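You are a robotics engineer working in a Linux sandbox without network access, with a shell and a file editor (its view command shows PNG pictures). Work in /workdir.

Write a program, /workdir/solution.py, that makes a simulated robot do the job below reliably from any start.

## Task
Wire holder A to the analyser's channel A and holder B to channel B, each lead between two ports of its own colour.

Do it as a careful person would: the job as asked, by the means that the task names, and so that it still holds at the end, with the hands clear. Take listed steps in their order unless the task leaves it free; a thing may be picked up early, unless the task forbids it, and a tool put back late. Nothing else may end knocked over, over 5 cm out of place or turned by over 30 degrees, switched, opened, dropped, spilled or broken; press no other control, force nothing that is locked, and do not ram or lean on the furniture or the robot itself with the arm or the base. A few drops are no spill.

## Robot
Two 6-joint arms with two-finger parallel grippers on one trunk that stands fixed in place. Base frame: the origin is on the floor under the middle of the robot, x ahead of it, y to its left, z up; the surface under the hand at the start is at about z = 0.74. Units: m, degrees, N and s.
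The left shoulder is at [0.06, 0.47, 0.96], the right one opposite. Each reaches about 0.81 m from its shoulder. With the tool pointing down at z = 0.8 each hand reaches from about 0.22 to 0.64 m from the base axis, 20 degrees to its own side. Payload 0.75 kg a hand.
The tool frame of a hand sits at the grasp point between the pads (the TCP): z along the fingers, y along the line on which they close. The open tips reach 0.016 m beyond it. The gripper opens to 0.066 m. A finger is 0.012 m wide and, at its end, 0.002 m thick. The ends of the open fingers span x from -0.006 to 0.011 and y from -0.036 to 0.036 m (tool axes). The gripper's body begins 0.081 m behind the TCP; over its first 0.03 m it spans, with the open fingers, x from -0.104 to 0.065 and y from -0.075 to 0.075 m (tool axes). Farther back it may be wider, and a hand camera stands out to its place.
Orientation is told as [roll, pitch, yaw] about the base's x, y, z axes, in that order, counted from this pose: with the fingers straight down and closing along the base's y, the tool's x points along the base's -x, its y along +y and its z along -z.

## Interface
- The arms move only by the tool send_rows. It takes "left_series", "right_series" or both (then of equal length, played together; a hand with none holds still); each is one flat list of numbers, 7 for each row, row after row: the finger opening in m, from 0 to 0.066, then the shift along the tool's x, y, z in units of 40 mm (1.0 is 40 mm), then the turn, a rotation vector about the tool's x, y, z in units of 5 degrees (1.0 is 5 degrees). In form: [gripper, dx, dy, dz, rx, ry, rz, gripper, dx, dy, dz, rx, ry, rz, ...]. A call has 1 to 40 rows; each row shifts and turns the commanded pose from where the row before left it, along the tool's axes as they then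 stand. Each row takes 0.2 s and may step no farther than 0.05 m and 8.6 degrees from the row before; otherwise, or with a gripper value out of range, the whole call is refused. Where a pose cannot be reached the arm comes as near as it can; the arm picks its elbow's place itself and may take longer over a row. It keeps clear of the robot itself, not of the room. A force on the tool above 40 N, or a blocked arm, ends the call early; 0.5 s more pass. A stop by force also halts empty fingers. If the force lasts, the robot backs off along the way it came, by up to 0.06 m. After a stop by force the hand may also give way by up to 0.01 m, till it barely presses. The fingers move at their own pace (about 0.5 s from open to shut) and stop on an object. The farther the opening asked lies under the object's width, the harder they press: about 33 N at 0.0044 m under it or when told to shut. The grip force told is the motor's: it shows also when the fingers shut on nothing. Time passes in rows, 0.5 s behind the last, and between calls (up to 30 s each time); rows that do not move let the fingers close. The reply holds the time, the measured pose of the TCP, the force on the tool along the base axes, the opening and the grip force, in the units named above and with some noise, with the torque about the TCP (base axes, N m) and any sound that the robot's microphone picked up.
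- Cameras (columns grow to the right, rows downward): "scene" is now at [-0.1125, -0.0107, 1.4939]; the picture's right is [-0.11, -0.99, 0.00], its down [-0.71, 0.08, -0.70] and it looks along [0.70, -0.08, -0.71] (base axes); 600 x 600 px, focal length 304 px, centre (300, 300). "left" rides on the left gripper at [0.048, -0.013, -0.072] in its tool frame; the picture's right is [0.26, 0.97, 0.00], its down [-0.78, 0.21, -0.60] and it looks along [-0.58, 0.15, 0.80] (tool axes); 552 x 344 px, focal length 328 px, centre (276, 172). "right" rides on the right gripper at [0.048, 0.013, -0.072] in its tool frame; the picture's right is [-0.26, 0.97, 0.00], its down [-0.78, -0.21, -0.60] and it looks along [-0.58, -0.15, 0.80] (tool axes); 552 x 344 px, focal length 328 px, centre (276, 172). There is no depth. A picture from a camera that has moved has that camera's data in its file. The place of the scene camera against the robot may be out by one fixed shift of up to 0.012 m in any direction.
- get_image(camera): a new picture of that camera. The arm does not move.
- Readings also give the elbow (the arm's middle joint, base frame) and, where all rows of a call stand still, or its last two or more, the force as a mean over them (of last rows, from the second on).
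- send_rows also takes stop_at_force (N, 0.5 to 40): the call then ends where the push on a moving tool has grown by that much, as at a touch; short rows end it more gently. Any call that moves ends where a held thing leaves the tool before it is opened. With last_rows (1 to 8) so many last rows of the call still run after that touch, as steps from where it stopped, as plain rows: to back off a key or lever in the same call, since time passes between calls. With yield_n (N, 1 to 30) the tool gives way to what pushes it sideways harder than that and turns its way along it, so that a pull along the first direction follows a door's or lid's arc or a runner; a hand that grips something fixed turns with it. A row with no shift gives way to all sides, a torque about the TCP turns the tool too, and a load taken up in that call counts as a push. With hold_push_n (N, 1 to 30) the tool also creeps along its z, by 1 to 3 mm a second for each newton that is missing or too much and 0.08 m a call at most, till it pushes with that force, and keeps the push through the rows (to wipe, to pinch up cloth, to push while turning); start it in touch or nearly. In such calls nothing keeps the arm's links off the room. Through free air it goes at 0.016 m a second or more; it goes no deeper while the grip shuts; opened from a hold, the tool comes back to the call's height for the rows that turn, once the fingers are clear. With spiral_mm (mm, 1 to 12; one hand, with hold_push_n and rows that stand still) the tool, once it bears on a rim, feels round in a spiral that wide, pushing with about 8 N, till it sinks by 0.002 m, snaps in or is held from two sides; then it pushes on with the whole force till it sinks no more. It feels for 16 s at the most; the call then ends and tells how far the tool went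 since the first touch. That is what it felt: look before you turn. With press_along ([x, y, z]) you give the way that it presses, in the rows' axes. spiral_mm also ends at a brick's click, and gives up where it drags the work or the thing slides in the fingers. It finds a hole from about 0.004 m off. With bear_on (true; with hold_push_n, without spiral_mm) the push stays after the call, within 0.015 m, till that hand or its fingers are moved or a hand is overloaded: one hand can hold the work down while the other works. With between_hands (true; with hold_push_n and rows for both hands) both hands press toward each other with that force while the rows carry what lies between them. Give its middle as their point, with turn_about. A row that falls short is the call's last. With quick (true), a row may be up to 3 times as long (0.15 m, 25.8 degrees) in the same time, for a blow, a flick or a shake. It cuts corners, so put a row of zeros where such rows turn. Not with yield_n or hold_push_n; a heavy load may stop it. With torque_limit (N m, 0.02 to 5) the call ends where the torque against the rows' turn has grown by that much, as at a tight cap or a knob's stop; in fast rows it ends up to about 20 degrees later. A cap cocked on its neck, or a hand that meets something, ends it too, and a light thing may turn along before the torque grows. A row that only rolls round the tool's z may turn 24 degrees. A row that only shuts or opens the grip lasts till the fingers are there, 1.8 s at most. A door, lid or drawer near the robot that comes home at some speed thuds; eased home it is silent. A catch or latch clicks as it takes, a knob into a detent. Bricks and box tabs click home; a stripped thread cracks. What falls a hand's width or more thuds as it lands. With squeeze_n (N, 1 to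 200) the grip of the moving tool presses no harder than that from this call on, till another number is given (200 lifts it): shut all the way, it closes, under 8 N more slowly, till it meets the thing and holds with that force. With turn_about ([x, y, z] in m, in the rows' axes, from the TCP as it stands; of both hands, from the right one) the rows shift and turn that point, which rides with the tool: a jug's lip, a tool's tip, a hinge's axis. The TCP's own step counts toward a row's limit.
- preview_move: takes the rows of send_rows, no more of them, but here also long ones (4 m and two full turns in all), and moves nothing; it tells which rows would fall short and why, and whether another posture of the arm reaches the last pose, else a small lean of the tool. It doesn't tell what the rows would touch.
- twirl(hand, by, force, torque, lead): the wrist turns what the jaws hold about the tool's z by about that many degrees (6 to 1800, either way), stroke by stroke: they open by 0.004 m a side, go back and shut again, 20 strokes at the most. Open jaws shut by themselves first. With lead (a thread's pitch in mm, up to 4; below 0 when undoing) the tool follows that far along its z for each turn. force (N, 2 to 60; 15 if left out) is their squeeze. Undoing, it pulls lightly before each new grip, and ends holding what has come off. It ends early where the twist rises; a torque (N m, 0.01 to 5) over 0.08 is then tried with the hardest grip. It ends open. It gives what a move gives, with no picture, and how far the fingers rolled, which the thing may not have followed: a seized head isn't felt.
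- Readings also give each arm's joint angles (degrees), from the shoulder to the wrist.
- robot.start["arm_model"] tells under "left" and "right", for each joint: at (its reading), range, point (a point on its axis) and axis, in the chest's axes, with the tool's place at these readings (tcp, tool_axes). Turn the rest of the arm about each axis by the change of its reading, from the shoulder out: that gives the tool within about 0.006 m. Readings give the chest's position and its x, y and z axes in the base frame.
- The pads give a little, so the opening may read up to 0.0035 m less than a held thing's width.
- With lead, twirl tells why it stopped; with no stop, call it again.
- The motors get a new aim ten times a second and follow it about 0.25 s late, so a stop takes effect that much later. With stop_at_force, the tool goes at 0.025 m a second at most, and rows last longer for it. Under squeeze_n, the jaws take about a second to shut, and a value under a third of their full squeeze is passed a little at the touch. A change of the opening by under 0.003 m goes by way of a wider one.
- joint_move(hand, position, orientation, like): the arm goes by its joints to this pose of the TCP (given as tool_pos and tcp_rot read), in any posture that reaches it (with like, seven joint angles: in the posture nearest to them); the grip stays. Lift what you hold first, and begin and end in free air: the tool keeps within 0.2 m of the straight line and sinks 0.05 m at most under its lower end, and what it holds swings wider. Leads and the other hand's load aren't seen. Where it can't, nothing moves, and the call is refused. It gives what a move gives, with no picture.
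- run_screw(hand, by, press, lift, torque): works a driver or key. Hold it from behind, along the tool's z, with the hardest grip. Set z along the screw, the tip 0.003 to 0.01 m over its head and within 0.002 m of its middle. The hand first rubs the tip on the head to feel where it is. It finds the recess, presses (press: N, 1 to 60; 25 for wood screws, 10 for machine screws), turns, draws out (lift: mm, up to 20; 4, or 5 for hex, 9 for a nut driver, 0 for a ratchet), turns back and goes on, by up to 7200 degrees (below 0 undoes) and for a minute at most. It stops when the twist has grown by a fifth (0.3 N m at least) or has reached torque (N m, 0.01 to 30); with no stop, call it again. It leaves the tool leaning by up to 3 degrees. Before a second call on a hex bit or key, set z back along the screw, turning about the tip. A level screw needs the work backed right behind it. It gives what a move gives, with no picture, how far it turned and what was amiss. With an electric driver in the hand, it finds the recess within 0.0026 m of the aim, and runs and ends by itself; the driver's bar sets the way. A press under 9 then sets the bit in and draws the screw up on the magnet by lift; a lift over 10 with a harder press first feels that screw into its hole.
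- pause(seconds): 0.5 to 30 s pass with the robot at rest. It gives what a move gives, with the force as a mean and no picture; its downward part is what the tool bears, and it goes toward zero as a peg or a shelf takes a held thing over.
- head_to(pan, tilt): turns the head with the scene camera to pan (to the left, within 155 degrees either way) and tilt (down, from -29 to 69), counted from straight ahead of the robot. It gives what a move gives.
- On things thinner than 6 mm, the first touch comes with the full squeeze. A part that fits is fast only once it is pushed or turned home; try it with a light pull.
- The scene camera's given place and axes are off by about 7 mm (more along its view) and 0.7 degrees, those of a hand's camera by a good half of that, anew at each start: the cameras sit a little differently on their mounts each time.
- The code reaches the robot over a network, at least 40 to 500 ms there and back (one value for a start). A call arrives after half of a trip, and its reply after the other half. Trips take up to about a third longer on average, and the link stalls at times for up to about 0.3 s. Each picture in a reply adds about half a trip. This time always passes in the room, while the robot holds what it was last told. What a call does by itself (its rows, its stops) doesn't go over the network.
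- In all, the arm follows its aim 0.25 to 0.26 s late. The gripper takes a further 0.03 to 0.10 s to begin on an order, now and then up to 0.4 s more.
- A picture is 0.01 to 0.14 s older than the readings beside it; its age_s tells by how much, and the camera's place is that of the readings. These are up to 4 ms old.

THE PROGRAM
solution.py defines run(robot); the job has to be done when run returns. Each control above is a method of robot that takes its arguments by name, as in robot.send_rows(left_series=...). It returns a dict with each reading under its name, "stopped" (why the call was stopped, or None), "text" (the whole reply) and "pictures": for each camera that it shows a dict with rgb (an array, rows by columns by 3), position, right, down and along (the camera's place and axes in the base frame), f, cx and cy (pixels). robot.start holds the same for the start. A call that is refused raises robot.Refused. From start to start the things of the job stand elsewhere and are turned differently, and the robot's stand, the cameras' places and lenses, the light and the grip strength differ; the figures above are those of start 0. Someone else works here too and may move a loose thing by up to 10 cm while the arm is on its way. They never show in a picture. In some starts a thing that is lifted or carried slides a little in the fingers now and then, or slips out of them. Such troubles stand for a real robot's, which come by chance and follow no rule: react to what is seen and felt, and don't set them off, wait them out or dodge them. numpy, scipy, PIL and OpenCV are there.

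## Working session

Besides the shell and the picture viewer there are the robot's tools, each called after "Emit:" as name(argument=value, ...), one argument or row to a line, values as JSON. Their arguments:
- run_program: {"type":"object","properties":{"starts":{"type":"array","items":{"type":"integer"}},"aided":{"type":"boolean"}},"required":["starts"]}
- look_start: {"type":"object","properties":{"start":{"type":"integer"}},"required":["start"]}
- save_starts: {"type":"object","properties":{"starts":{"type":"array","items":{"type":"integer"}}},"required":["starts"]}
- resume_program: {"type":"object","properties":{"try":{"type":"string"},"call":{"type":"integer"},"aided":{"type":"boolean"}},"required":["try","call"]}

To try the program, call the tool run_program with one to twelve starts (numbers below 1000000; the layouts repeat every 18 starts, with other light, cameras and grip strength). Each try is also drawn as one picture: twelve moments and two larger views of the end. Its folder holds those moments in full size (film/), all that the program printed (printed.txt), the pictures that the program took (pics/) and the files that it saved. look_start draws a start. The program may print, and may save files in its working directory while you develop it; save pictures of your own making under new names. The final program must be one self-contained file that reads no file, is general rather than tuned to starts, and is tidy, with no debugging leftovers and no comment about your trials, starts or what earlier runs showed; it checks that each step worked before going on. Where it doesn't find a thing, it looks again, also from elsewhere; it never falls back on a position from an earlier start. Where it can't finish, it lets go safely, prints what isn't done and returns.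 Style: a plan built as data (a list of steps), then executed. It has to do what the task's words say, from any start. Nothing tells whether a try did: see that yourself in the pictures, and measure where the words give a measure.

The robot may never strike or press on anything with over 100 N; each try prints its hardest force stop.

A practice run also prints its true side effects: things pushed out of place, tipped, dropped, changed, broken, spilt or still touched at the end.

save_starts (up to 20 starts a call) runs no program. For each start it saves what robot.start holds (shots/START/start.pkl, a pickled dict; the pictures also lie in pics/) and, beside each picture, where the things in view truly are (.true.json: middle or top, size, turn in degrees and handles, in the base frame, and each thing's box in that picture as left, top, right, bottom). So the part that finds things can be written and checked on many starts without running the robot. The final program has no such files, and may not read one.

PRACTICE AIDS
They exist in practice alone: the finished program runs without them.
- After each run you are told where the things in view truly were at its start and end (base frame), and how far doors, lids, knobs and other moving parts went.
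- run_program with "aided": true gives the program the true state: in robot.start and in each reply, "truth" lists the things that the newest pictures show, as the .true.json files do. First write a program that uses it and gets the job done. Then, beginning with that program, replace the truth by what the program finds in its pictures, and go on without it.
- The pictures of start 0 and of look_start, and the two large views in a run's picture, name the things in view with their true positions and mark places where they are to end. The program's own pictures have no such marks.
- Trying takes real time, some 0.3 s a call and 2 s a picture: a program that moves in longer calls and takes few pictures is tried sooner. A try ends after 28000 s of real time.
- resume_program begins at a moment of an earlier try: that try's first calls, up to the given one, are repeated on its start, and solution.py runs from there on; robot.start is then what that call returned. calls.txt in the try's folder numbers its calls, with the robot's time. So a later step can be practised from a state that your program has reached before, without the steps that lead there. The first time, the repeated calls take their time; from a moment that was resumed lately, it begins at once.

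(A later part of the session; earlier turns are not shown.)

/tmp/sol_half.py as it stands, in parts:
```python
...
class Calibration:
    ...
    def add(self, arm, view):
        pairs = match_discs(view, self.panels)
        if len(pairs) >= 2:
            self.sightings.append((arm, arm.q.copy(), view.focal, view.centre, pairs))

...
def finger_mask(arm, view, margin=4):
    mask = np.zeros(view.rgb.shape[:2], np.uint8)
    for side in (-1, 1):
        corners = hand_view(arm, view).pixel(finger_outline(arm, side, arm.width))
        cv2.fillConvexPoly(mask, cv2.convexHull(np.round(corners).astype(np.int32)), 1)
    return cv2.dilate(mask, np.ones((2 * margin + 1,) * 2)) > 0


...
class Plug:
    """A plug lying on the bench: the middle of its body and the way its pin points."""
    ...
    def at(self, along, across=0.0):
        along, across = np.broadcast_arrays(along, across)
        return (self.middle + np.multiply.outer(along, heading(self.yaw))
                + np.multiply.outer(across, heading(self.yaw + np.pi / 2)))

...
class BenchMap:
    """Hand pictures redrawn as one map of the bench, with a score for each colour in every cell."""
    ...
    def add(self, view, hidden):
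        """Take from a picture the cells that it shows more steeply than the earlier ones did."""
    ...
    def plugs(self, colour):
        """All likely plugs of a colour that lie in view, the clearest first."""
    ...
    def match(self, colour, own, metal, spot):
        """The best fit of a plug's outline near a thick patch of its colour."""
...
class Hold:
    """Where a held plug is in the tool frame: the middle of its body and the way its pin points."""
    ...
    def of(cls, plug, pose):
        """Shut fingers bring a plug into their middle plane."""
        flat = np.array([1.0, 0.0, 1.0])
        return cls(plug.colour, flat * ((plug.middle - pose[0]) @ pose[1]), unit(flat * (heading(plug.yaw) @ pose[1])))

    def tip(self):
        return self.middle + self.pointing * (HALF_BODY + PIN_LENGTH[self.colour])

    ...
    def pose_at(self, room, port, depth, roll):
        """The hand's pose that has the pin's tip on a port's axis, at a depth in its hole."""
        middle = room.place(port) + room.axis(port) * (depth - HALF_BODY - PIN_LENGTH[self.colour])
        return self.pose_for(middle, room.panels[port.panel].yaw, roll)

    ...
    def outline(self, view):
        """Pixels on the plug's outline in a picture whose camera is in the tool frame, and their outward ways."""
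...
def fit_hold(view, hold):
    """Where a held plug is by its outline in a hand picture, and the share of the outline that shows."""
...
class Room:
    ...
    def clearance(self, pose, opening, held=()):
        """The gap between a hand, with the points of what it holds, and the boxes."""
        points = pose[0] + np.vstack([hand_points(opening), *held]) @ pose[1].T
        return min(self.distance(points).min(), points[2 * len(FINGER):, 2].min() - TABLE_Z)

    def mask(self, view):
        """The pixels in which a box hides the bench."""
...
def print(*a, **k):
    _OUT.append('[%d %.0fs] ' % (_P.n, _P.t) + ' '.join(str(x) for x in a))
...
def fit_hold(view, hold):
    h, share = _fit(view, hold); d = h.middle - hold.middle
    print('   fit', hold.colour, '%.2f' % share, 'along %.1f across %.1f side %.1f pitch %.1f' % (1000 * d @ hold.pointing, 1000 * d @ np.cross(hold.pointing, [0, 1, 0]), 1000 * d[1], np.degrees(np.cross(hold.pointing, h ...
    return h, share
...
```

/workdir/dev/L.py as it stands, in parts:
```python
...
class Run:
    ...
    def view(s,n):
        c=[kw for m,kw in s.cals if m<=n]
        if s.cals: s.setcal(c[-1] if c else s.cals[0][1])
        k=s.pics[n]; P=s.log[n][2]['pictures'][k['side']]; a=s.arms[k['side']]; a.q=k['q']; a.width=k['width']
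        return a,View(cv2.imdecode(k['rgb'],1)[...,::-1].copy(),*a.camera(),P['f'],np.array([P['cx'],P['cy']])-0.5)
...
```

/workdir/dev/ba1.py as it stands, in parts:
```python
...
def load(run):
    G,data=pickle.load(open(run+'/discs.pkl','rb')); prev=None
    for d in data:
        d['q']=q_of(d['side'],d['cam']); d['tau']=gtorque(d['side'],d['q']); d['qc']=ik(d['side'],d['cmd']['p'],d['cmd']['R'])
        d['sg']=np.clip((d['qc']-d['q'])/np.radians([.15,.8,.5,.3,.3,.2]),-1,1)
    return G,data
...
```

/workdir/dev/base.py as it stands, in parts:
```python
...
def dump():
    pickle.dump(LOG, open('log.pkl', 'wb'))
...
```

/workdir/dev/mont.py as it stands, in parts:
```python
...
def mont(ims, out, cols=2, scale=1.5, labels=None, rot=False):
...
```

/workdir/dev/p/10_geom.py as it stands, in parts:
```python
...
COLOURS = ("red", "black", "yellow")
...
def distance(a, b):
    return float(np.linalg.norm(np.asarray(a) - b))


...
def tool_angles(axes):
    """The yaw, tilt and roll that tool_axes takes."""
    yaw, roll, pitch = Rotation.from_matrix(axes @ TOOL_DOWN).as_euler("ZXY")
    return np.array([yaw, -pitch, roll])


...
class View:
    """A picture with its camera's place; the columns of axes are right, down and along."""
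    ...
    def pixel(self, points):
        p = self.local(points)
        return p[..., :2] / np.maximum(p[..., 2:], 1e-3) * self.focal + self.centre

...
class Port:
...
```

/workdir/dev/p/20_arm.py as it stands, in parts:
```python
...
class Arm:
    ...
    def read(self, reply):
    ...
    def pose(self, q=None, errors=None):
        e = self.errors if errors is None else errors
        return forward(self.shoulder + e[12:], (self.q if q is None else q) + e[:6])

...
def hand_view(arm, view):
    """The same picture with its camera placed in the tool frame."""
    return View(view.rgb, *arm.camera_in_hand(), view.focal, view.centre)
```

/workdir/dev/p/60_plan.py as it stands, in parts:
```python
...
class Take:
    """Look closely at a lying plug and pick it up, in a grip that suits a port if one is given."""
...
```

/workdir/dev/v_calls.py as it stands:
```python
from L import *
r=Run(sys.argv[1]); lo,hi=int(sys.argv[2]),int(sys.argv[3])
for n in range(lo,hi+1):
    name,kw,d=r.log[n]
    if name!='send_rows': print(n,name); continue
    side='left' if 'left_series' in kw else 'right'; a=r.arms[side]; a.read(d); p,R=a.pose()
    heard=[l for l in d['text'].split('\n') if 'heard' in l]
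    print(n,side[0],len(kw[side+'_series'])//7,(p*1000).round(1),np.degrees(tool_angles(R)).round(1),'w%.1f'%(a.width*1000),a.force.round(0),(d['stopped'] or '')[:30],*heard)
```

View /workdir/runs/016_start110/film.png

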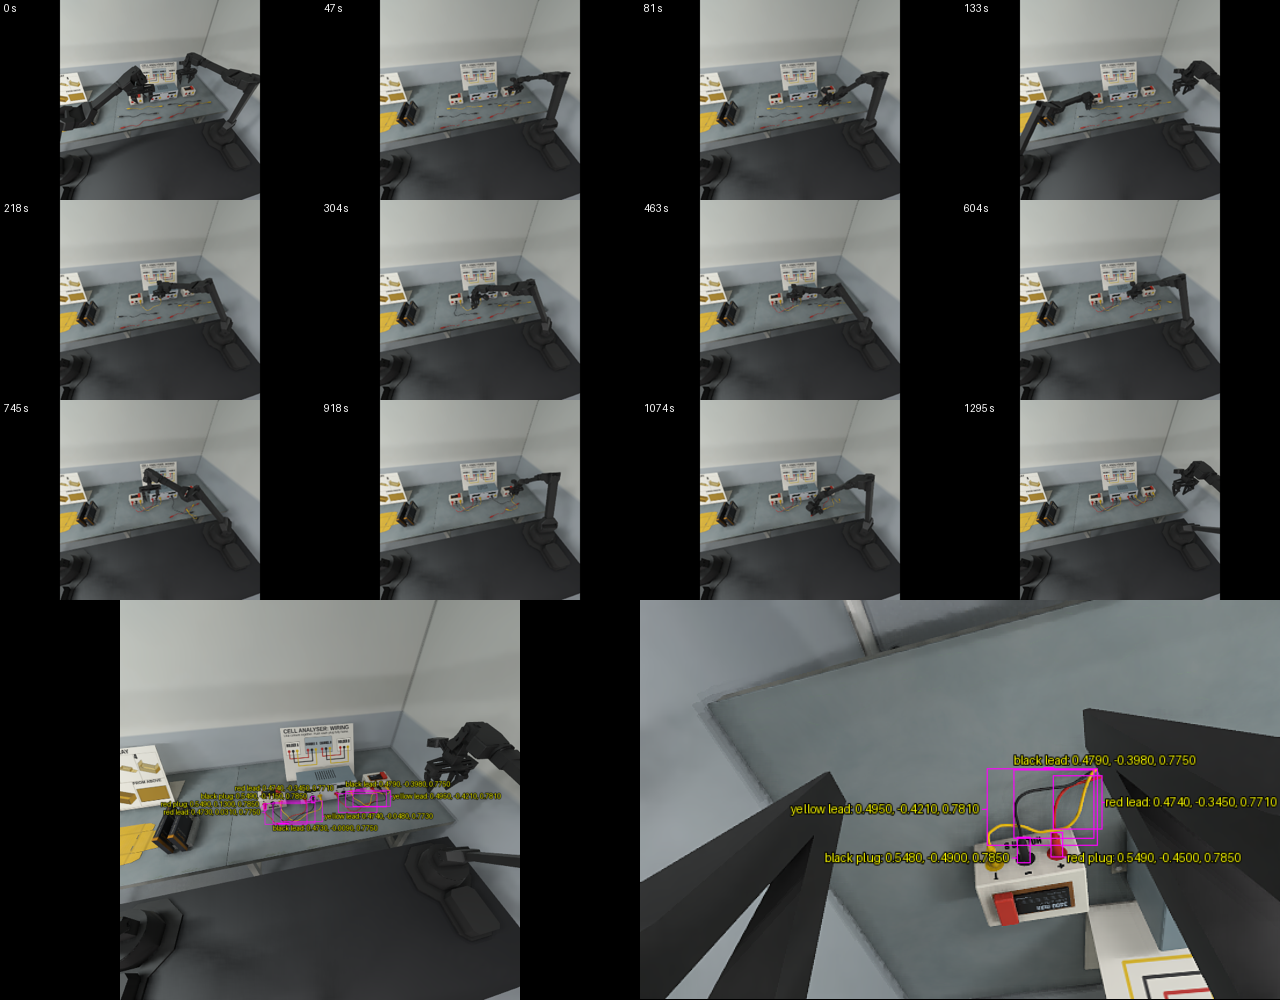

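```bash
cd /workdir/dev; sed -n '1,60p' ../runs/016_start108/out.txt | cut -c1-230
```

```text
[64 92s] cal True [10, 9]
[84 119s] PLAN Take(yellow [0.404 0.323] yaw94 s1.18 l t18 r0 a-4 c0.0) Seat(0yellow) Take(yellow [ 0.428 -0.001] yaw-88 s1.12 l t26 r0 a-4 c1.0) Seat(1yellow)
[84 119s]   Take(yellow [0.404 0.323] yaw94 s1.18 l t18 r0 a-4 c0.0)
[93 136s]    pinched [0.4041 0.3236 0.746 ] w0.0110 t18 r0 err [ 0.2 -0.1  0.1]
[94 137s]   Seat(0yellow)
[97 143s]    fit yellow 0.95 along 2.0 across -1.4 side 0.2 pitch -1.8
[112 157s]    pushed True snap depth 15.6 [ 0.5 -1.9] roll 0 F [-18.   5.  -1.]
[115 161s]   Take(yellow [ 0.428 -0.001] yaw-88 s1.12 l t26 r0 a-4 c1.0)
[124 177s]    pinched [ 0.4241 -0.0044  0.746 ] w0.0105 t26 r0 err [0.5 0.3 0.2]
[125 178s]   Seat(1yellow)
[128 184s]    fit yellow 0.81 along 1.2 across -1.5 side -0.0 pitch -1.0
[142 197s]    pushed True snap depth 15.6 [-0.8 -1.3] roll -20 F [-19.   8.  -0.]
[165 224s] PLAN Take(black [ 0.296 -0.102] yaw-100 s0.76 r t18 r0 a-4 c0.1) Seat(1black) Take(black [0.355 0.221] yaw86 s1.05 l t18 r0 a-1 c1.1) Seat(0black)
[165 224s]   Take(black [ 0.296 -0.102] yaw-100 s0.76 r t18 r0 a-4 c0.1)
[177 243s]    pinched [ 0.2971 -0.1064  0.746 ] w0.0104 t18 r0 err [0.4 0.3 0.1]
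[178 244s]   Seat(1black)
[181 250s]    fit black 0.90 along -6.5 across 1.0 side 0.0 pitch -0.7
[181 250s] Planning anew: the black port of channel A cannot be reached with this grip.
[181 250s]   LayDown([ 0.371 -0.06 ] yaw0)
[193 270s]    gaps 1 [None, None, 0]
[213 295s] PLAN Take(red [0.365 0.389] yaw82 s1.18 l t18 r0 a-4 c0.4) Seat(0red) Take(red [0.322 0.064] yaw-98 s1.19 l t18 r0 a-10 c1.3) Seat(1red)
[213 295s]   Take(red [0.365 0.389] yaw82 s1.18 l t18 r0 a-4 c0.4)
[224 314s]    pinched [0.3651 0.3896 0.746 ] w0.0106 t18 r0 err [ 0.7 -0.8  0.2]
[225 316s]   Seat(0red)
[228 321s]    fit red 0.88 along -0.9 across 0.4 side -0.1 pitch -0.5
[244 336s]    pushed True snap depth 16.8 [ 0.2 -1. ] roll 0 F [-17.   3.  -1.]
[247 340s]   Take(red [0.322 0.064] yaw-98 s1.19 l t18 r0 a-10 c1.3)
[257 355s]    pinched [0.3201 0.0636 0.746 ] w0.0104 t18 r0 err [0.  0.5 0.4]
[258 356s]   Seat(1red)
[261 362s]    fit red 0.71 along -2.3 across 2.2 side -0.4 pitch 0.3
[276 376s]    pushed True snap depth 16.2 [-1.  -0.6] roll -10 F [-21.   9.   0.]
[299 402s] PLAN Take(black [0.384 0.123] yaw130 s1.06 l t18 r8 a-1 c0.5) Seat(0black)
[299 402s]   Take(black [0.384 0.123] yaw130 s1.06 l t18 r8 a-1 c0.5)
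[312 427s]    pinched [0.3831 0.1236 0.746 ] w0.0107 t18 r8 err [ 1.4 -0.3  1.2]
[313 428s]   Seat(0black)
[316 435s]    fit black 0.81 along -1.4 across -0.1 side -0.0 pitch -1.4
[329 447s]    pushed True snap depth 16.1 [ 0.4 -0.8] roll 0 F [-17.   2.  -2.]
[352 474s] PLAN Drag(black [ 0.419 -0.039] -> [0.354 0.011] l)
[352 474s]   Drag(black [ 0.419 -0.039] -> [0.354 0.011] l)
[363 494s] Planning anew: the fingers did not get hold of the black lead.
[386 524s] PLAN Take(black [ 0.399 -0.067] yaw-112 s0.90 l t26 r8 a-10 c2.1) Seat(1black)
[386 524s]   Take(black [ 0.399 -0.067] yaw-112 s0.90 l t26 r8 a-10 c2.1)
[391 533s] Planning anew: the black plug is not free to be gripped.
[411 559s] PLAN Take(black [ 0.399 -0.066] yaw-112 s0.88 l t26 r8 a-10 c1.6) Seat(1black)
[411 559s]   Take(black [ 0.399 -0.066] yaw-112 s0.88 l t26 r8 a-10 c1.6)
[416 569s] Planning anew: the black plug is not free to be gripped.
[436 596s] PLAN Drag(black [ 0.415 -0.027] -> [0.354 0.029] l)
[436 596s]   Drag(black [ 0.415 -0.027] -> [0.354 0.029] l)
[446 616s] Planning anew: the fingers did not get hold of the black lead.
[469 647s] PLAN Take(black [ 0.4   -0.063] yaw-118 s0.86 l t26 r8 a-10 c1.3) Seat(1black)
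[469 647s]   Take(black [ 0.4   -0.063] yaw-118 s0.86 l t26 r8 a-10 c1.3)
[483 672s]    pinched [ 0.4001 -0.0654  0.746 ] w0.0105 t26 r15 err [ 1.5 -0.3  1.4]
[484 673s]   Seat(1black)
[487 681s]    fit black 0.38 along -5.4 across 7.7 side -0.4 pitch -0.6
[487 681s] Planning anew: the black plug is not seen to sit in the fingers.
[487 681s]   LayDown([ 0.354 -0.042] yaw-90)
[498 698s]    gaps 1 [0, None, 0]
[518 724s] PLAN Take(black [ 0.354 -0.042] yaw-72 s1.01 r t18 r0 a-10 c0.7) Seat(1black)
[518 724s]   Take(black [ 0.354 -0.042] yaw-72 s1.01 r t18 r0 a-10 c0.7)
[530 740s]    pinched [ 0.3551 -0.0434  0.746 ] w0.0105 t18 r0 err [ 0.1 -0.1  0.3]
```

```bash
cd /workdir/dev; awk -F'[][ ]' '$2>=425 && $2<=700' ../runs/016_start110/out.txt | cut -c1-230; echo; awk -F'[][ ]' '$2>=590 && $2<=700' ../runs/016_start111/out.txt | cut -c1-230
```

```text
[426 625s]    pushed True snap depth 17.3 [-0.5  0.4] roll 0 F [-26.  -0.  -4.]
[429 629s]   Take(black [ 0.471 -0.573] yaw-92 s0.93 r t11 r0 a-4 c1.9)
[441 649s]    pinched [ 0.4716 -0.5754  0.746 ] w0.0106 t11 r0 err [ 0.  -0.4 -0.9]
[442 651s]   Seat(3black)
[445 657s]    fit black 0.79 along -6.8 across -0.1 side -0.2 pitch 1.8
[467 682s]    pushed False snap depth 12.5 [-0.4 -0.7] roll 0 F [-35.  -1.   4.]
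[472 688s]    fit black 0.55 along -0.1 across 0.0 side -0.0 pitch 0.3
[496 714s]    pushed False snap depth 12.5 [-0.5 -0.9] roll 0 F [-27.   2.   7.]
[498 717s] Planning anew: the plug does not go into the black port of holder B.
[498 717s]   LayDown([ 0.345 -0.427] yaw-90)
[508 739s]    gaps 3 [None, None, None]
[528 768s] PLAN Take(black [ 0.347 -0.428] yaw-88 s0.87 r t11 r0 a-4 c0.2) Seat(3black)
[528 768s]   Take(black [ 0.347 -0.428] yaw-88 s0.87 r t11 r0 a-4 c0.2)
[541 790s]    pinched [ 0.3456 -0.4294  0.746 ] w0.0106 t11 r0 err [ 0.4  0.9 -0.3]
[542 792s]   Seat(3black)
[545 797s]    fit black 0.95 along -1.7 across 0.7 side -0.2 pitch 0.3
[560 814s]    pushed True snap depth 16.5 [-0.2 -0.6] roll 0 F [-18.   1.  -1.]
[583 847s] PLAN Take(yellow [ 0.477 -0.526] yaw-112 s0.93 r t18 r8 a-10 c1.0) Seat(3yellow) Take(yellow [ 0.387 -0.394] yaw58 s1.15 r t18 r8 a-4 c2.4) Seat(2yellow)
[583 847s]   Take(yellow [ 0.477 -0.526] yaw-112 s0.93 r t18 r8 a-10 c1.0)
[597 872s]    pinched [ 0.4736 -0.5284  0.746 ] w0.0103 t18 r0 err [ 1.2 -0.  -0.6]
[598 873s]   Seat(3yellow)
[601 879s]    fit yellow 0.52 along -2.5 across 11.8 side 0.9 pitch -1.4
[615 896s]    pushed False enter depth 1.2 [-0.6 -2.6] roll 10 F [-19.   0.   3.]
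[620 902s]    fit yellow 0.48 along -2.9 across 6.5 side 0.8 pitch -3.2
[645 930s]    pushed False snap depth 18.2 [ 3.7 -3. ] roll 0 F [-28.   3.  10.]
[650 937s]    fit yellow 0.40 along 11.9 across 3.1 side 0.4 pitch 9.9
[661 952s]    pushed False snap depth 22.1 [-0.   1.5] roll 20 F [-14.   2.   4.]
[663 956s] Planning anew: the plug does not go into the yellow port of holder B.
[663 956s]   LayDown([ 0.496 -0.569] yaw30)
[667 965s] Letting go: the right arm was stopped on its way: stopped in row 4 (right hand): the force on the tool passed its limit at 40 N (the readings are from after the stop); the commanded pose is now the measured one.
[673 974s]    gaps 3 [None, 1, None]
[693 1003s] PLAN Take(red [ 0.432 -0.532] yaw-68 s1.02 r t11 r0 a-4 c0.2) Seat(3red) Take(red [ 0.341 -0.217] yaw106 s1.20 r t18 r0 a-4 c1.1) Seat(2red)
[693 1003s]   Take(red [ 0.432 -0.532] yaw-68 s1.02 r t11 r0 a-4 c0.2)

[597 795s]    pinched [0.4416 0.2794 0.746 ] w0.0106 t11 r-21 err [ 1.9 -2.   1.9]
[598 797s]   Seat(0yellow)
[601 804s]    fit yellow 0.79 along 0.1 across -1.4 side 0.4 pitch -0.3
[614 816s]    pushed True snap depth 14.6 [0.5 0.6] roll 0 F [-16.   0.  -0.]
[617 820s]   Take(yellow [0.296 0.047] yaw-112 s1.05 l t34 r0 a-10 c2.6)
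[626 836s]    pinched [0.2986 0.0464 0.746 ] w0.0110 t34 r0 err [ 0.1 -0.4  0.1]
[627 838s]   Seat(1yellow)
[630 844s]    fit yellow 0.64 along -1.6 across 3.8 side 0.1 pitch -13.4
[630 844s] Planning anew: the yellow port of channel A cannot be reached with this grip.
[630 844s]   LayDown([ 0.321 -0.103] yaw-90)
[641 862s]    gaps 1 [1, 0, None]
[661 887s] PLAN Take(yellow [ 0.318 -0.099] yaw-90 s1.14 r t18 r0 a-4 c0.3) Seat(1yellow)
[661 887s]   Take(yellow [ 0.318 -0.099] yaw-90 s1.14 r t18 r0 a-4 c0.3)
[671 901s]    pinched [ 0.3176 -0.1026  0.746 ] w0.0108 t18 r0 err [-0.1  0.6  0.5]
[672 902s]   Seat(1yellow)
[675 908s]    fit yellow 0.83 along -1.8 across -1.8 side -0.4 pitch 0.7
[688 921s]    pushed True snap depth 14.4 [-0.5 -0.5] roll 0 F [-19.  -6.   0.]
[694 930s]    gaps 3 [2, 1, 1]
[697 933s]    gaps 2 [1, 2, 1]
```

```bash
cd /workdir/dev; cat v_pics.py; rm -f /tmp/a.png; python3 v_pics.py 016_start110 3 0.8 586-650; python3 v_calls.py 016_start110 590 601;  python3 v_calls.py 016_start110 655 670
```

```text
from L import *
# usage: v_pics.py run out cols scale n1 n2 ...
r=Run(sys.argv[1]); ns=[]
for a in sys.argv[4:]:
    if '-' in a:
        lo,hi=map(int,a.split('-')); ns+=[n for n in r.pics if lo<=n<=hi]
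    else: ns.append(int(a))
mont([r.view(n)[1].rgb for n in ns],'/tmp/a.png',int(sys.argv[2]),float(sys.argv[3]),ns,rot=True); print(ns)
[588, 601, 620, 650]
590 r 10 [ 474.7 -521.1  786.3] [-102.2   17.8    0.1] w23.0 [ 2. -0.  2.] 
591 r 3 [ 473.8 -521.2  768.9] [-102.    18.    -0.6] w23.0 [-7. -0.  2.] 
592 r 1 [ 475.8 -521.1  768.4] [-101.9   17.9    0.1] w23.0 [ 7.  0. -4.] 
593 r 1 [ 474.9 -520.1  770.4] [-102.1   18.    -0.2] w23.0 [ 4. -0. -5.] 
594 r 2 [ 475.7 -520.6  766.2] [-102.1   17.9    0.5] w23.0 [0. 0. 2.] 
595 r 2 [ 473.9 -521.8  757.1] [-102.    18.1   -0.2] w23.0 [-4.  0.  3.] 
596 r 1 [ 475.9 -521.5  757.1] [-102.    17.8    0.2] w23.0 [ 1. -0. -4.] 
597 r 6 [ 476.3 -521.2  757.5] [-102.1   17.7    0.2] w10.3 [-1.  0. -0.] 
598 r 3 [ 474.2 -521.   780.5] [-102.2   17.8   -0.4] w10.3 [ 6. -1. -5.] 
599 joint_move
600 r 23 [ 505.5 -534.2  812. ] [-0.1 17.6 10.2] w10.3 [-4.  1.  2.] 
601 get_image
655 r 1 [ 522.4 -530.6  770.4] [-0.3 23.  20. ] w11.0 [-8.  3.  3.] 
656 r 1 [ 525. -531.  771.] [-0.3 23.1 20. ] w11.0 [-7.  2.  2.] 
657 r 1 [ 527.7 -530.6  770.5] [-0.3 23.2 20. ] w11.0 [-8.  2.  4.] 
658 r 1 [ 530.8 -531.4  770.6] [-0.4 23.2 19.9] w11.0 [-7.  2.  3.] 
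659 r 1 [ 536.  -530.3  773.9] [-0.2 23.6 19.8] w11.0 [-6.  2.  2.] 
660 r 1 [ 542.4 -531.3  776.1] [-0.3 24.  19.6] w11.0 [-7.  2.  2.] 
661 r 1 [ 545.7 -531.7  774.1] [-0.2 23.4 19.8] w11.0 [-14.   2.   4.] 
662 r 1 [ 545.8 -531.5  774.1] [-0.1 23.3 19.7] w11.0 [-6.  2. -1.] 
663 r 9 [ 500.3 -530.7  783.3] [-0.3 22.8 19.9] w11.0 [ 7. -2. -5.] 
664 joint_move
665 r 12 [ 488.2 -577.4  770.4] [30.3 23.6 -0.5] w10.8 [-15.   4.  20.] 
666 r 3 [ 492.  -581.5  756.5] [29.9 24.4 -1.3] w10.7 [-19.   3.  32.] 
667 r 4 [ 494.5 -581.6  757.1] [29.5 24.9 -1.5] w10.8 [-2.  2.  5.] stopped in row 4 (right hand):
668 r 1 [ 494.6 -581.9  757.3] [29.4 24.8 -1.5] w10.8 [-2.  1. -4.] 
669 r 4 [ 495.3 -582.5  758. ] [29.5 24.7 -1.6] w19.8 [-2.  2. -5.] 
670 r 3 [ 485.  -591.9  800.1] [29.9 25.2 -2.4] w19.8 [ 6. -3. -5.] 
```

View /tmp/a.png

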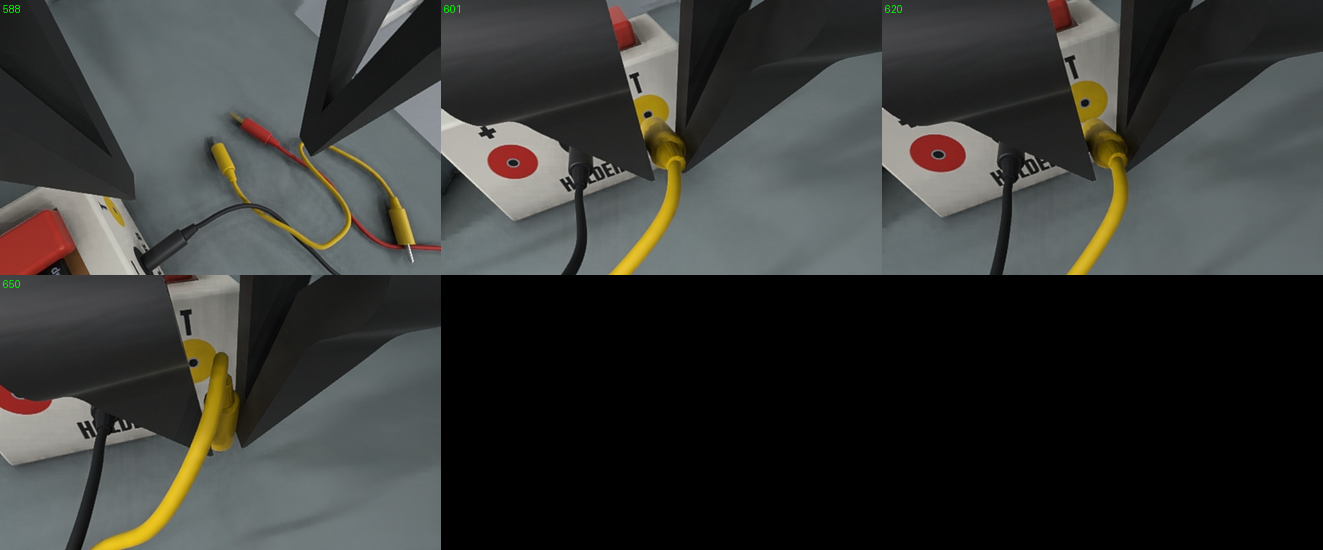

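```bash
cd /workdir/dev; python3 - <<'E'
import glob,re,numpy as np
rows=[]
for p in sorted(glob.glob('../runs/01[456]_*/out.txt')):
    L=open(p).read().split('\n'); first=False; take=None
    for i,l in enumerate(L):
        if 'pinched' in l: first=True; pin=l
        if '  Take(' in l and 'PLAN' not in l: take=l
        m=re.search(r'fit (\w+) (\S+) along (\S+) across (\S+) side (\S+) pitch (\S+)',l)
        if m:
            v=[float(x) for x in m.groups()[1:]]
            rows.append((p.split('/')[2],l.split()[0],m.group(1),first,v,L[i+1][10:80])); first=False
for c in ('red','black','yellow'):
    a=np.array([r[4] for r in rows if r[2]==c and r[3]])
    print(c,len(a),'share',np.percentile(a[:,0],[5,25,50]).round(2),'along',np.percentile(a[:,1],[2,10,50,90,98]).round(1),'across',np.percentile(a[:,2],[2,10,50,90,98]).round(1),'pitch',np.percentile(a[:,4],[2,10,50,90,98]).round(1))
for r in rows:
    if r[4][0]<0.66 or abs(r[4][2])>5 or abs(r[4][4])>8 or r[4][1]<-5: print(*r)
E
```

```text
red 72 share [0.71 0.81 0.86] along [-2.9 -2.  -0.8  0.5  1.2] across [-1.3 -1.   0.2  2.1  3.4] pitch [-1.9 -1.1  0.1  1.   1.4]
black 80 share [0.6  0.78 0.83] along [-5.9 -2.6 -0.8  1.3  3.6] across [-1.9 -1.4 -0.1  1.5  5.1] pitch [-9.1 -2.1 -0.5  0.7  2.6]
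yellow 74 share [0.67 0.79 0.86] along [-2.2 -1.   0.7  2.   2.8] across [-2.9 -2.4 -0.8  0.7  4.8] pitch [-5.5 -1.4 -0.3  0.7  3. ]
014_start13 [383 black True [0.55, -0.1, -0.3, -0.2, -0.1]     pushed True snap depth 14.4 [-0.   0.2] roll -20 F [-16.  -2.   1.
014_start13 [415 black True [0.6, -0.4, -0.6, -0.1, -0.8]     pushed True snap depth 15.9 [ 0.9 -0.4] roll -10 F [-15.  -4.   2.
014_start5 [133 black True [0.79, -1.5, 5.1, 0.1, -0.9]     pushed True snap depth 16.0 [-0.3 -0.3] roll -10 F [-17.  -3.   1.
014_start8 [265 black True [0.31, 4.8, 0.6, -0.9, -0.2]  Planning anew: the black plug is not seen to sit in the fingers.
014_start8 [531 black True [0.62, -0.3, 1.8, 0.1, -0.9]     pushed True snap depth 15.0 [0.1 0.2] roll 0 F [-14.   2.  -0.]
015_start16 [761 black True [1.0, -4.4, 5.2, -0.1, -14.3] ] Planning anew: the black port of channel A cannot be reached with th
015_start16 [809 black True [0.4, 11.4, 0.7, -0.3, -15.9] ]    pushed False snap depth 20.0 [-0.1  1.5] roll 20 F [1. 1. 0.]
015_start16 [831 black False [0.26, -5.0, -1.0, -0.7, 0.7] ] Planning anew: the black plug is not seen to sit in the fingers.
015_start16 [913 black True [0.74, 0.5, 0.7, -0.2, 13.1] ]    pushed True snap depth 18.4 [ 1.  -0.5] roll 0 F [-26.  -8.   2.]
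016_start108 [181 black True [0.9, -6.5, 1.0, 0.0, -0.7]  Planning anew: the black port of channel A cannot be reached with thi
016_start108 [487 black True [0.38, -5.4, 7.7, -0.4, -0.6]  Planning anew: the black plug is not seen to sit in the fingers.
016_start110 [88 yellow True [0.55, 1.2, -0.4, 0.8, -0.9]     pushed True snap depth 15.7 [ 1.5 -1.2] roll -10 F [-26.  12.   2.
016_start110 [445 black True [0.79, -6.8, -0.1, -0.2, 1.8]     pushed False snap depth 12.5 [-0.4 -0.7] roll 0 F [-35.  -1.   4.]
016_start110 [472 black False [0.55, -0.1, 0.0, -0.0, 0.3]     pushed False snap depth 12.5 [-0.5 -0.9] roll 0 F [-27.   2.   7.]
016_start110 [601 yellow True [0.52, -2.5, 11.8, 0.9, -1.4]     pushed False enter depth 1.2 [-0.6 -2.6] roll 10 F [-19.   0.   3.
016_start110 [620 yellow False [0.48, -2.9, 6.5, 0.8, -3.2]     pushed False snap depth 18.2 [ 3.7 -3. ] roll 0 F [-28.   3.  10.]
016_start110 [650 yellow False [0.4, 11.9, 3.1, 0.4, 9.9]     pushed False snap depth 22.1 [-0.   1.5] roll 20 F [-14.   2.   4.
016_start111 [630 yellow True [0.64, -1.6, 3.8, 0.1, -13.4]  Planning anew: the yellow port of channel A cannot be reached with th
016_start112 [430 black True [0.62, 1.3, -0.4, 0.0, -0.5]     pushed True snap depth 16.7 [-0.9 -0.1] roll -20 F [-24.  11.   2.
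016_start115 [496 red True [0.71, 0.9, 5.1, 0.1, -0.4]     pushed True snap depth 15.7 [ 0.5 -0.2] roll 0 F [-17.   8.   2.]
016_start117 [543 yellow True [0.64, -4.1, 5.2, -0.1, -7.0]     pushed False enter depth -2.2 [ 2.3 -4.2] roll -20 F [-15.  -1.   
016_start117 [560 yellow False [0.64, 3.9, -5.4, 0.4, 6.8]     pushed False enter depth 2.4 [-3.5  0.8] roll -20 F [-14.  -4.   4
```

```bash
cd /workdir/dev; cat > t_hold3.py <<'E'
from L import *
import re
def cases(paths):
    for p in paths:
        r=Run(p); L=open(f'/workdir/runs/{p}/out.txt').read().split('\n'); pin=None
        for l in L:
            m=re.match(r'\[(\d+) \S+\s+pinched \[\s*(\S+)\s+(\S+)\s+(\S+)\s*\]',l)
            if m: pin=(int(m.group(1)),np.array([float(x) for x in m.groups()[1:]]))
            if 'DrawOut' in l: pin=None
            m=re.match(r'\[(\d+) \S+\s+fit (\w+) (\S+)',l)
            if m and pin:
                n=int(m.group(1)); a,v=r.view(n); hv=hand_view(a,v); a.read(r.log[pin[0]][2]); pose=a.pose()
                yield p,n,hv,Hold.of(Plug(m.group(2),pin[1],tool_angles(pose[1])[0]),pose),float(m.group(3))
def describe(hold,h,share):
    d=h.middle-hold.middle
    return '%.2f along %.1f across %.1f side %.1f pitch %.1f'%(share,1000*d@hold.pointing,1000*d@np.cross(hold.pointing,[0,1,0]),1000*d[1],np.degrees(np.arcsin(np.cross(hold.pointing,h.pointing)[1])))
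def draw(hv,h,s=3):
    c=hv.pixel(h.middle).astype(int); x0,y0=max(c[0]-55,0),max(c[1]-55,0)
    im=cv2.resize(np.clip(hv.rgb[y0:y0+110,x0:x0+110]*1.5,0,255).astype(np.uint8),None,fx=s,fy=s,interpolation=cv2.INTER_CUBIC)
    for p in h.outline(hv)[0]: cv2.circle(im,tuple(np.round((p-[x0,y0]+0.5)*s).astype(int).tolist()),1,(0,255,255),-1)
    cv2.circle(im,tuple(np.round((hv.pixel(h.tip())-[x0,y0]+0.5)*s).astype(int).tolist()),3,(255,0,255),1)
    return im
if __name__=='__main__':
    C=list(cases([p.split('/')[-1] for p in sorted(glob.glob('/workdir/runs/01[456]_*'))]))
    pickle.dump([(p,n,vars(hv),vars(h),s) for p,n,hv,h,s in C],open('/tmp/holds.pkl','wb')); print(len(C))
E
python3 t_hold3.py; cat mont.py; cat > t_hold4.py <<'E'
from t_hold3 import *
C=[(p,n,View(**hv),Hold(**h),s) for p,n,hv,h,s in pickle.load(open('/tmp/holds.pkl','rb'))]
want={('014_start8',265),('015_start16',761),('015_start16',809),('015_start16',913),('015_start16',831),('016_start108',487),('016_start110',601),('016_start110',620),('016_start110',650),('016_start111',630),('016_start117',543),('016_start117',560)}
ims=[];lab=[]
for p,n,hv,h,s in C:
    if (p,n) in want:
        t=time.time(); f,sh=fit_hold(hv,h); print(p,n,s,describe(h,f,sh),'%.1fs'%(time.time()-t)); ims.append(draw(hv,f)); lab.append(n)
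mont(ims,'/tmp/a.png',4,1.0,lab,rot=True)
E
rm -f /tmp/a.png; python3 t_hold4.py
```

```text
232
import sys, numpy as np
from PIL import Image, ImageDraw
def mont(ims, out, cols=2, scale=1.5, labels=None, rot=False):
    ims=[Image.open(i).convert('RGB') if isinstance(i,str) else Image.fromarray(i) for i in ims]
    if rot: ims=[i.rotate(180) if i.size[0]!=i.size[1] else i for i in ims]
    ims=[i.resize((int(i.size[0]*scale),int(i.size[1]*scale)),Image.LANCZOS) for i in ims]
    w=max(i.size[0] for i in ims); h=max(i.size[1] for i in ims)
    rows=(len(ims)+cols-1)//cols
    M=Image.new('RGB',(w*cols,h*rows))
    for k,i in enumerate(ims):
        M.paste(i,((k%cols)*w,(k//cols)*h))
        if labels: ImageDraw.Draw(M).text(((k%cols)*w+3,(k//cols)*h+3),str(labels[k]),fill=(0,255,0))
    M.save(out)
if __name__=='__main__':
    out,cols,scale=sys.argv[1],int(sys.argv[2]),float(sys.argv[3])
    mont(sys.argv[4:],out,cols,scale,[s.split('/')[-1] for s in sys.argv[4:]])
014_start8 265 0.31 0.33 along 4.7 across 0.6 side -0.9 pitch -0.3 0.4s
015_start16 761 1.0 0.98 along -4.4 across 5.2 side -0.2 pitch -14.5 0.5s
015_start16 809 0.4 0.43 along 11.5 across 0.4 side -0.4 pitch -17.3 0.4s
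015_start16 831 0.26 0.36 along 4.2 across 2.5 side -0.7 pitch 0.4 0.4s
015_start16 913 0.74 0.79 along 0.5 across 0.7 side -0.2 pitch 13.4 0.4s
016_start108 487 0.38 0.38 along -5.2 across 7.7 side -0.4 pitch -0.7 0.5s
016_start110 601 0.52 0.71 along 2.5 across 2.0 side -0.6 pitch 16.3 0.5s
016_start110 620 0.48 0.67 along 2.4 across 1.9 side -0.7 pitch 18.3 0.4s
016_start110 650 0.4 0.21 along 2.3 across 0.4 side -2.2 pitch 0.5 0.5s
016_start111 630 0.64 0.64 along -1.3 across 3.6 side 0.1 pitch -13.9 0.4s
016_start117 543 0.64 0.62 along -4.0 across 5.1 side -0.1 pitch -7.3 0.5s
016_start117 560 0.64 0.69 along 0.5 across 0.1 side 0.4 pitch -0.6 0.3s
```

View /tmp/a.png

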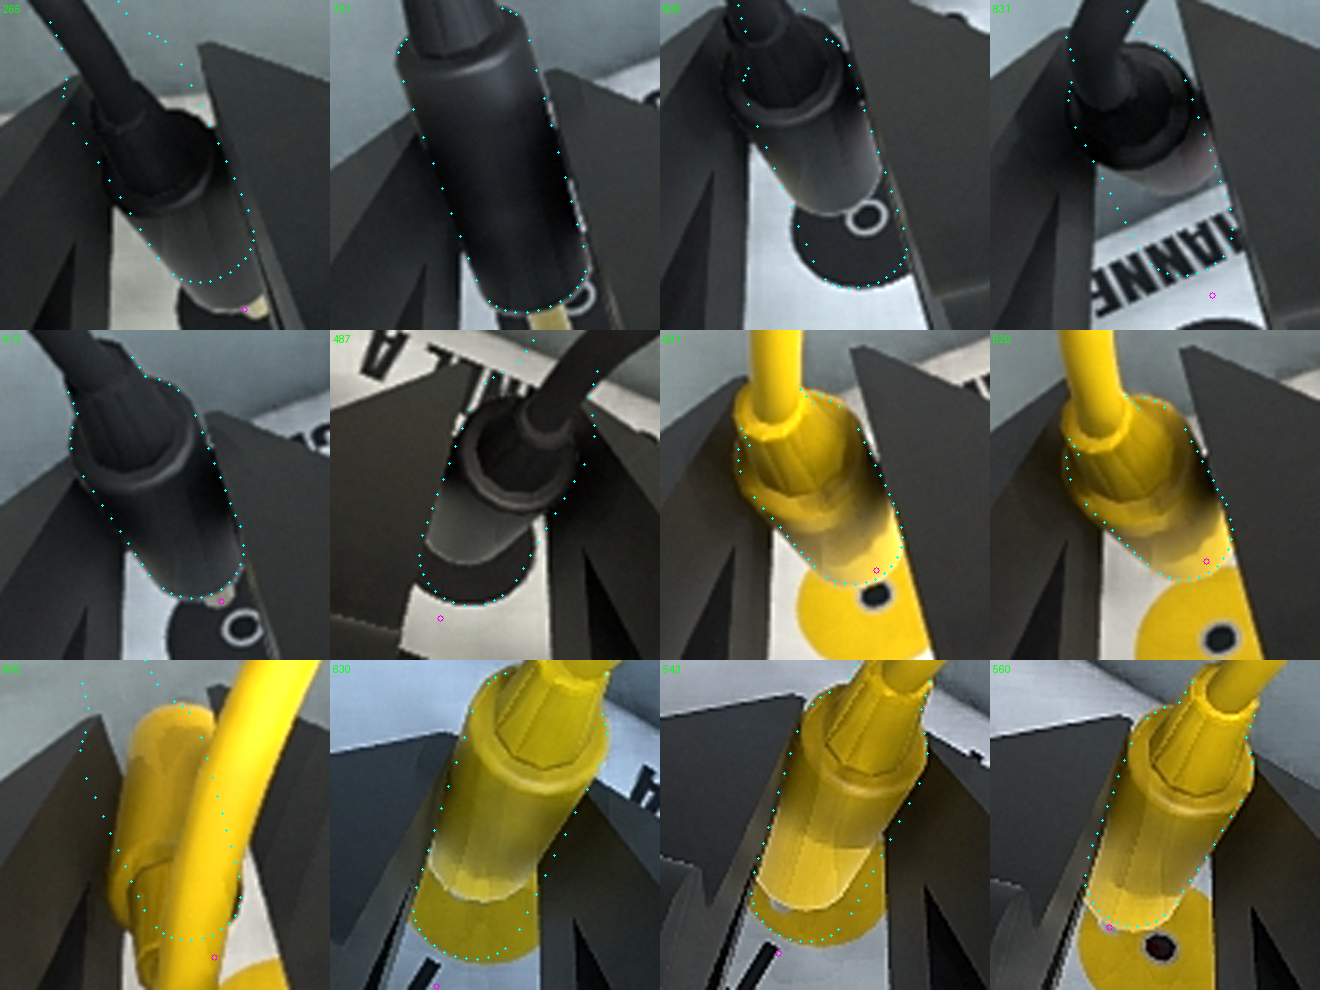

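```bash
cd /workdir/dev; cat > t_near.py <<'E'
from L import *
import re
ims=[];lab=[]
for p,n0 in [('016_start108',177),('016_start110',441),('016_start108',483),('015_start16',805),('016_start110',597),('015_start16',757)]:
    r=Run(p); n=max(k for k in r.pics if k<n0); a,v=r.view(n)
    l=[l for l in open(f'/workdir/runs/{p}/out.txt') if l.startswith(f'[{n0} ') and 'pinched' in l][0]
    m=np.array([float(x) for x in re.search(r'pinched \[(.*?)\]',l).group(1).split()])
    near=BenchMap(m-0.07,m+0.07); near.add(v,finger_mask(a,v)|r.room.mask(v))
    pl=min((q for c in COLOURS for q in near.plugs(c)),key=lambda q:distance(q.middle,m)); print(p,n,pl)
    c=v.pixel(pl.middle).astype(int); x0,y0=max(c[0]-55,0),max(c[1]-55,0); s=4
    im=cv2.resize(np.clip(v.rgb[y0:y0+110,x0:x0+110]*1.4,0,255).astype(np.uint8),None,fx=s,fy=s,interpolation=cv2.INTER_CUBIC)
    for q in v.pixel(pl.at(np.array([-14,-14,14,14,30,-24])/1000,np.array([-6,6,6,-6,0,0])/1000)): cv2.circle(im,tuple(np.round((q-[x0,y0]+0.5)*s).astype(int).tolist()),2,(0,255,255),-1)
    ims.append(im);lab.append(n)
mont(ims,'/tmp/a.png',3,0.9,lab,rot=True)
E
rm -f /tmp/a.png; python3 t_near.py; python3 v_calls.py 016_start110 455 468; python3 - <<'E'
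import sys; sys.path.insert(0,'/workdir/dev')
from L import *
r=Run('016_start110')
for n,t,kw in r.notes:
    if t=='snap' and 445<n<470:
        h=Hold(kw['port'][1],*kw['hold']); port=Port(*kw['port']); print(n,h,r.room.clearance(h.pose_at(r.room,port,0.016,kw['roll']),0.02))
        a=r.arms['right']; a.read(r.log[467][2]); print(r.room.clearance(a.pose(),0.0106))
E
```

```text
016_start108 168 Plug(colour='black', middle=array([ 0.2971, -0.1064,  0.746 ]), yaw=np.float64(-1.7802358370342164), score=np.float64(0.7823558710515499))
016_start110 432 Plug(colour='black', middle=array([ 0.4716, -0.5754,  0.746 ]), yaw=np.float64(-1.6406094968746698), score=np.float64(1.0343102260958403))
016_start108 474 Plug(colour='black', middle=array([ 0.4001, -0.0654,  0.746 ]), yaw=np.float64(-2.164208272472969), score=np.float64(1.0804512104950845))
015_start16 796 Plug(colour='black', middle=array([ 0.4318, -0.1041,  0.746 ]), yaw=np.float64(-1.6057029118347828), score=np.float64(0.9166817148216069))
016_start110 588 Plug(colour='yellow', middle=array([ 0.4736, -0.5284,  0.746 ]), yaw=np.float64(-1.7802358370342155), score=np.float64(0.9507882944308221))
015_start16 749 Plug(colour='black', middle=array([ 0.4648, -0.0521,  0.746 ]), yaw=np.float64(-1.2915436464758034), score=np.float64(1.0813332113903016))
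455 r 1 [ 548.6 -493.5  796.1] [-0.2 12.3  0.2] w10.6 [-13.   0.   3.] 
456 r 1 [ 551.1 -493.4  796.1] [-0.2 12.3  0.2] w10.6 [-11.  -0.  -1.] 
457 r 1 [ 553.4 -493.3  795.9] [-0.3 12.3  0.2] w10.6 [-16.   1.   2.] 
458 r 1 [ 554.2 -493.5  796. ] [-0.3 12.1  0.3] w10.6 [-19.   1.   3.] 
459 r 1 [ 554.5 -493.4  795.9] [-0.7 11.9  0.3] w10.6 [-22.  -1.   2.] 
460 r 1 [ 554.6 -493.4  795.8] [-0.7 11.9  0.3] w10.6 [-23.   0.   4.] 
461 r 1 [ 554.5 -493.4  795.9] [-0.7 11.7  0.3] w10.6 [-34.  -1.   1.] 
462 r 1 [ 554.5 -493.4  795.8] [-0.7 11.6  0.3] w10.6 [-31.   1.  -1.] 
463 r 1 [ 554.6 -493.5  795.8] [-0.7 11.6  0.3] w10.6 [-31.   0.   7.] 
464 r 1 [ 554.7 -493.5  795.8] [-0.7 11.6  0.3] w10.6 [-29.  -5.   6.] 
465 r 1 [ 554.6 -493.5  795.7] [-0.7 11.5  0.3] w10.6 [-35.   6.   3.] 
466 r 1 [ 554.6 -493.5  795.8] [-0.7 11.5  0.3] w10.6 [-33.   0.   6.] 
467 r 1 [ 554.7 -493.5  795.8] [-0.7 11.5  0.3] w10.6 [-35.  -1.   4.] 
468 r 1 [ 554.3 -493.6  795.9] [-0.7 11.4  0.3] w10.6 [-4.  1.  7.] 
455 Hold(colour='black', middle=array([ 0.0099, -0.0002,  0.0091]), pointing=array([-0.9761,  0.0026,  0.2173])) 0.0007104716994542212
0.003325937699024328
```

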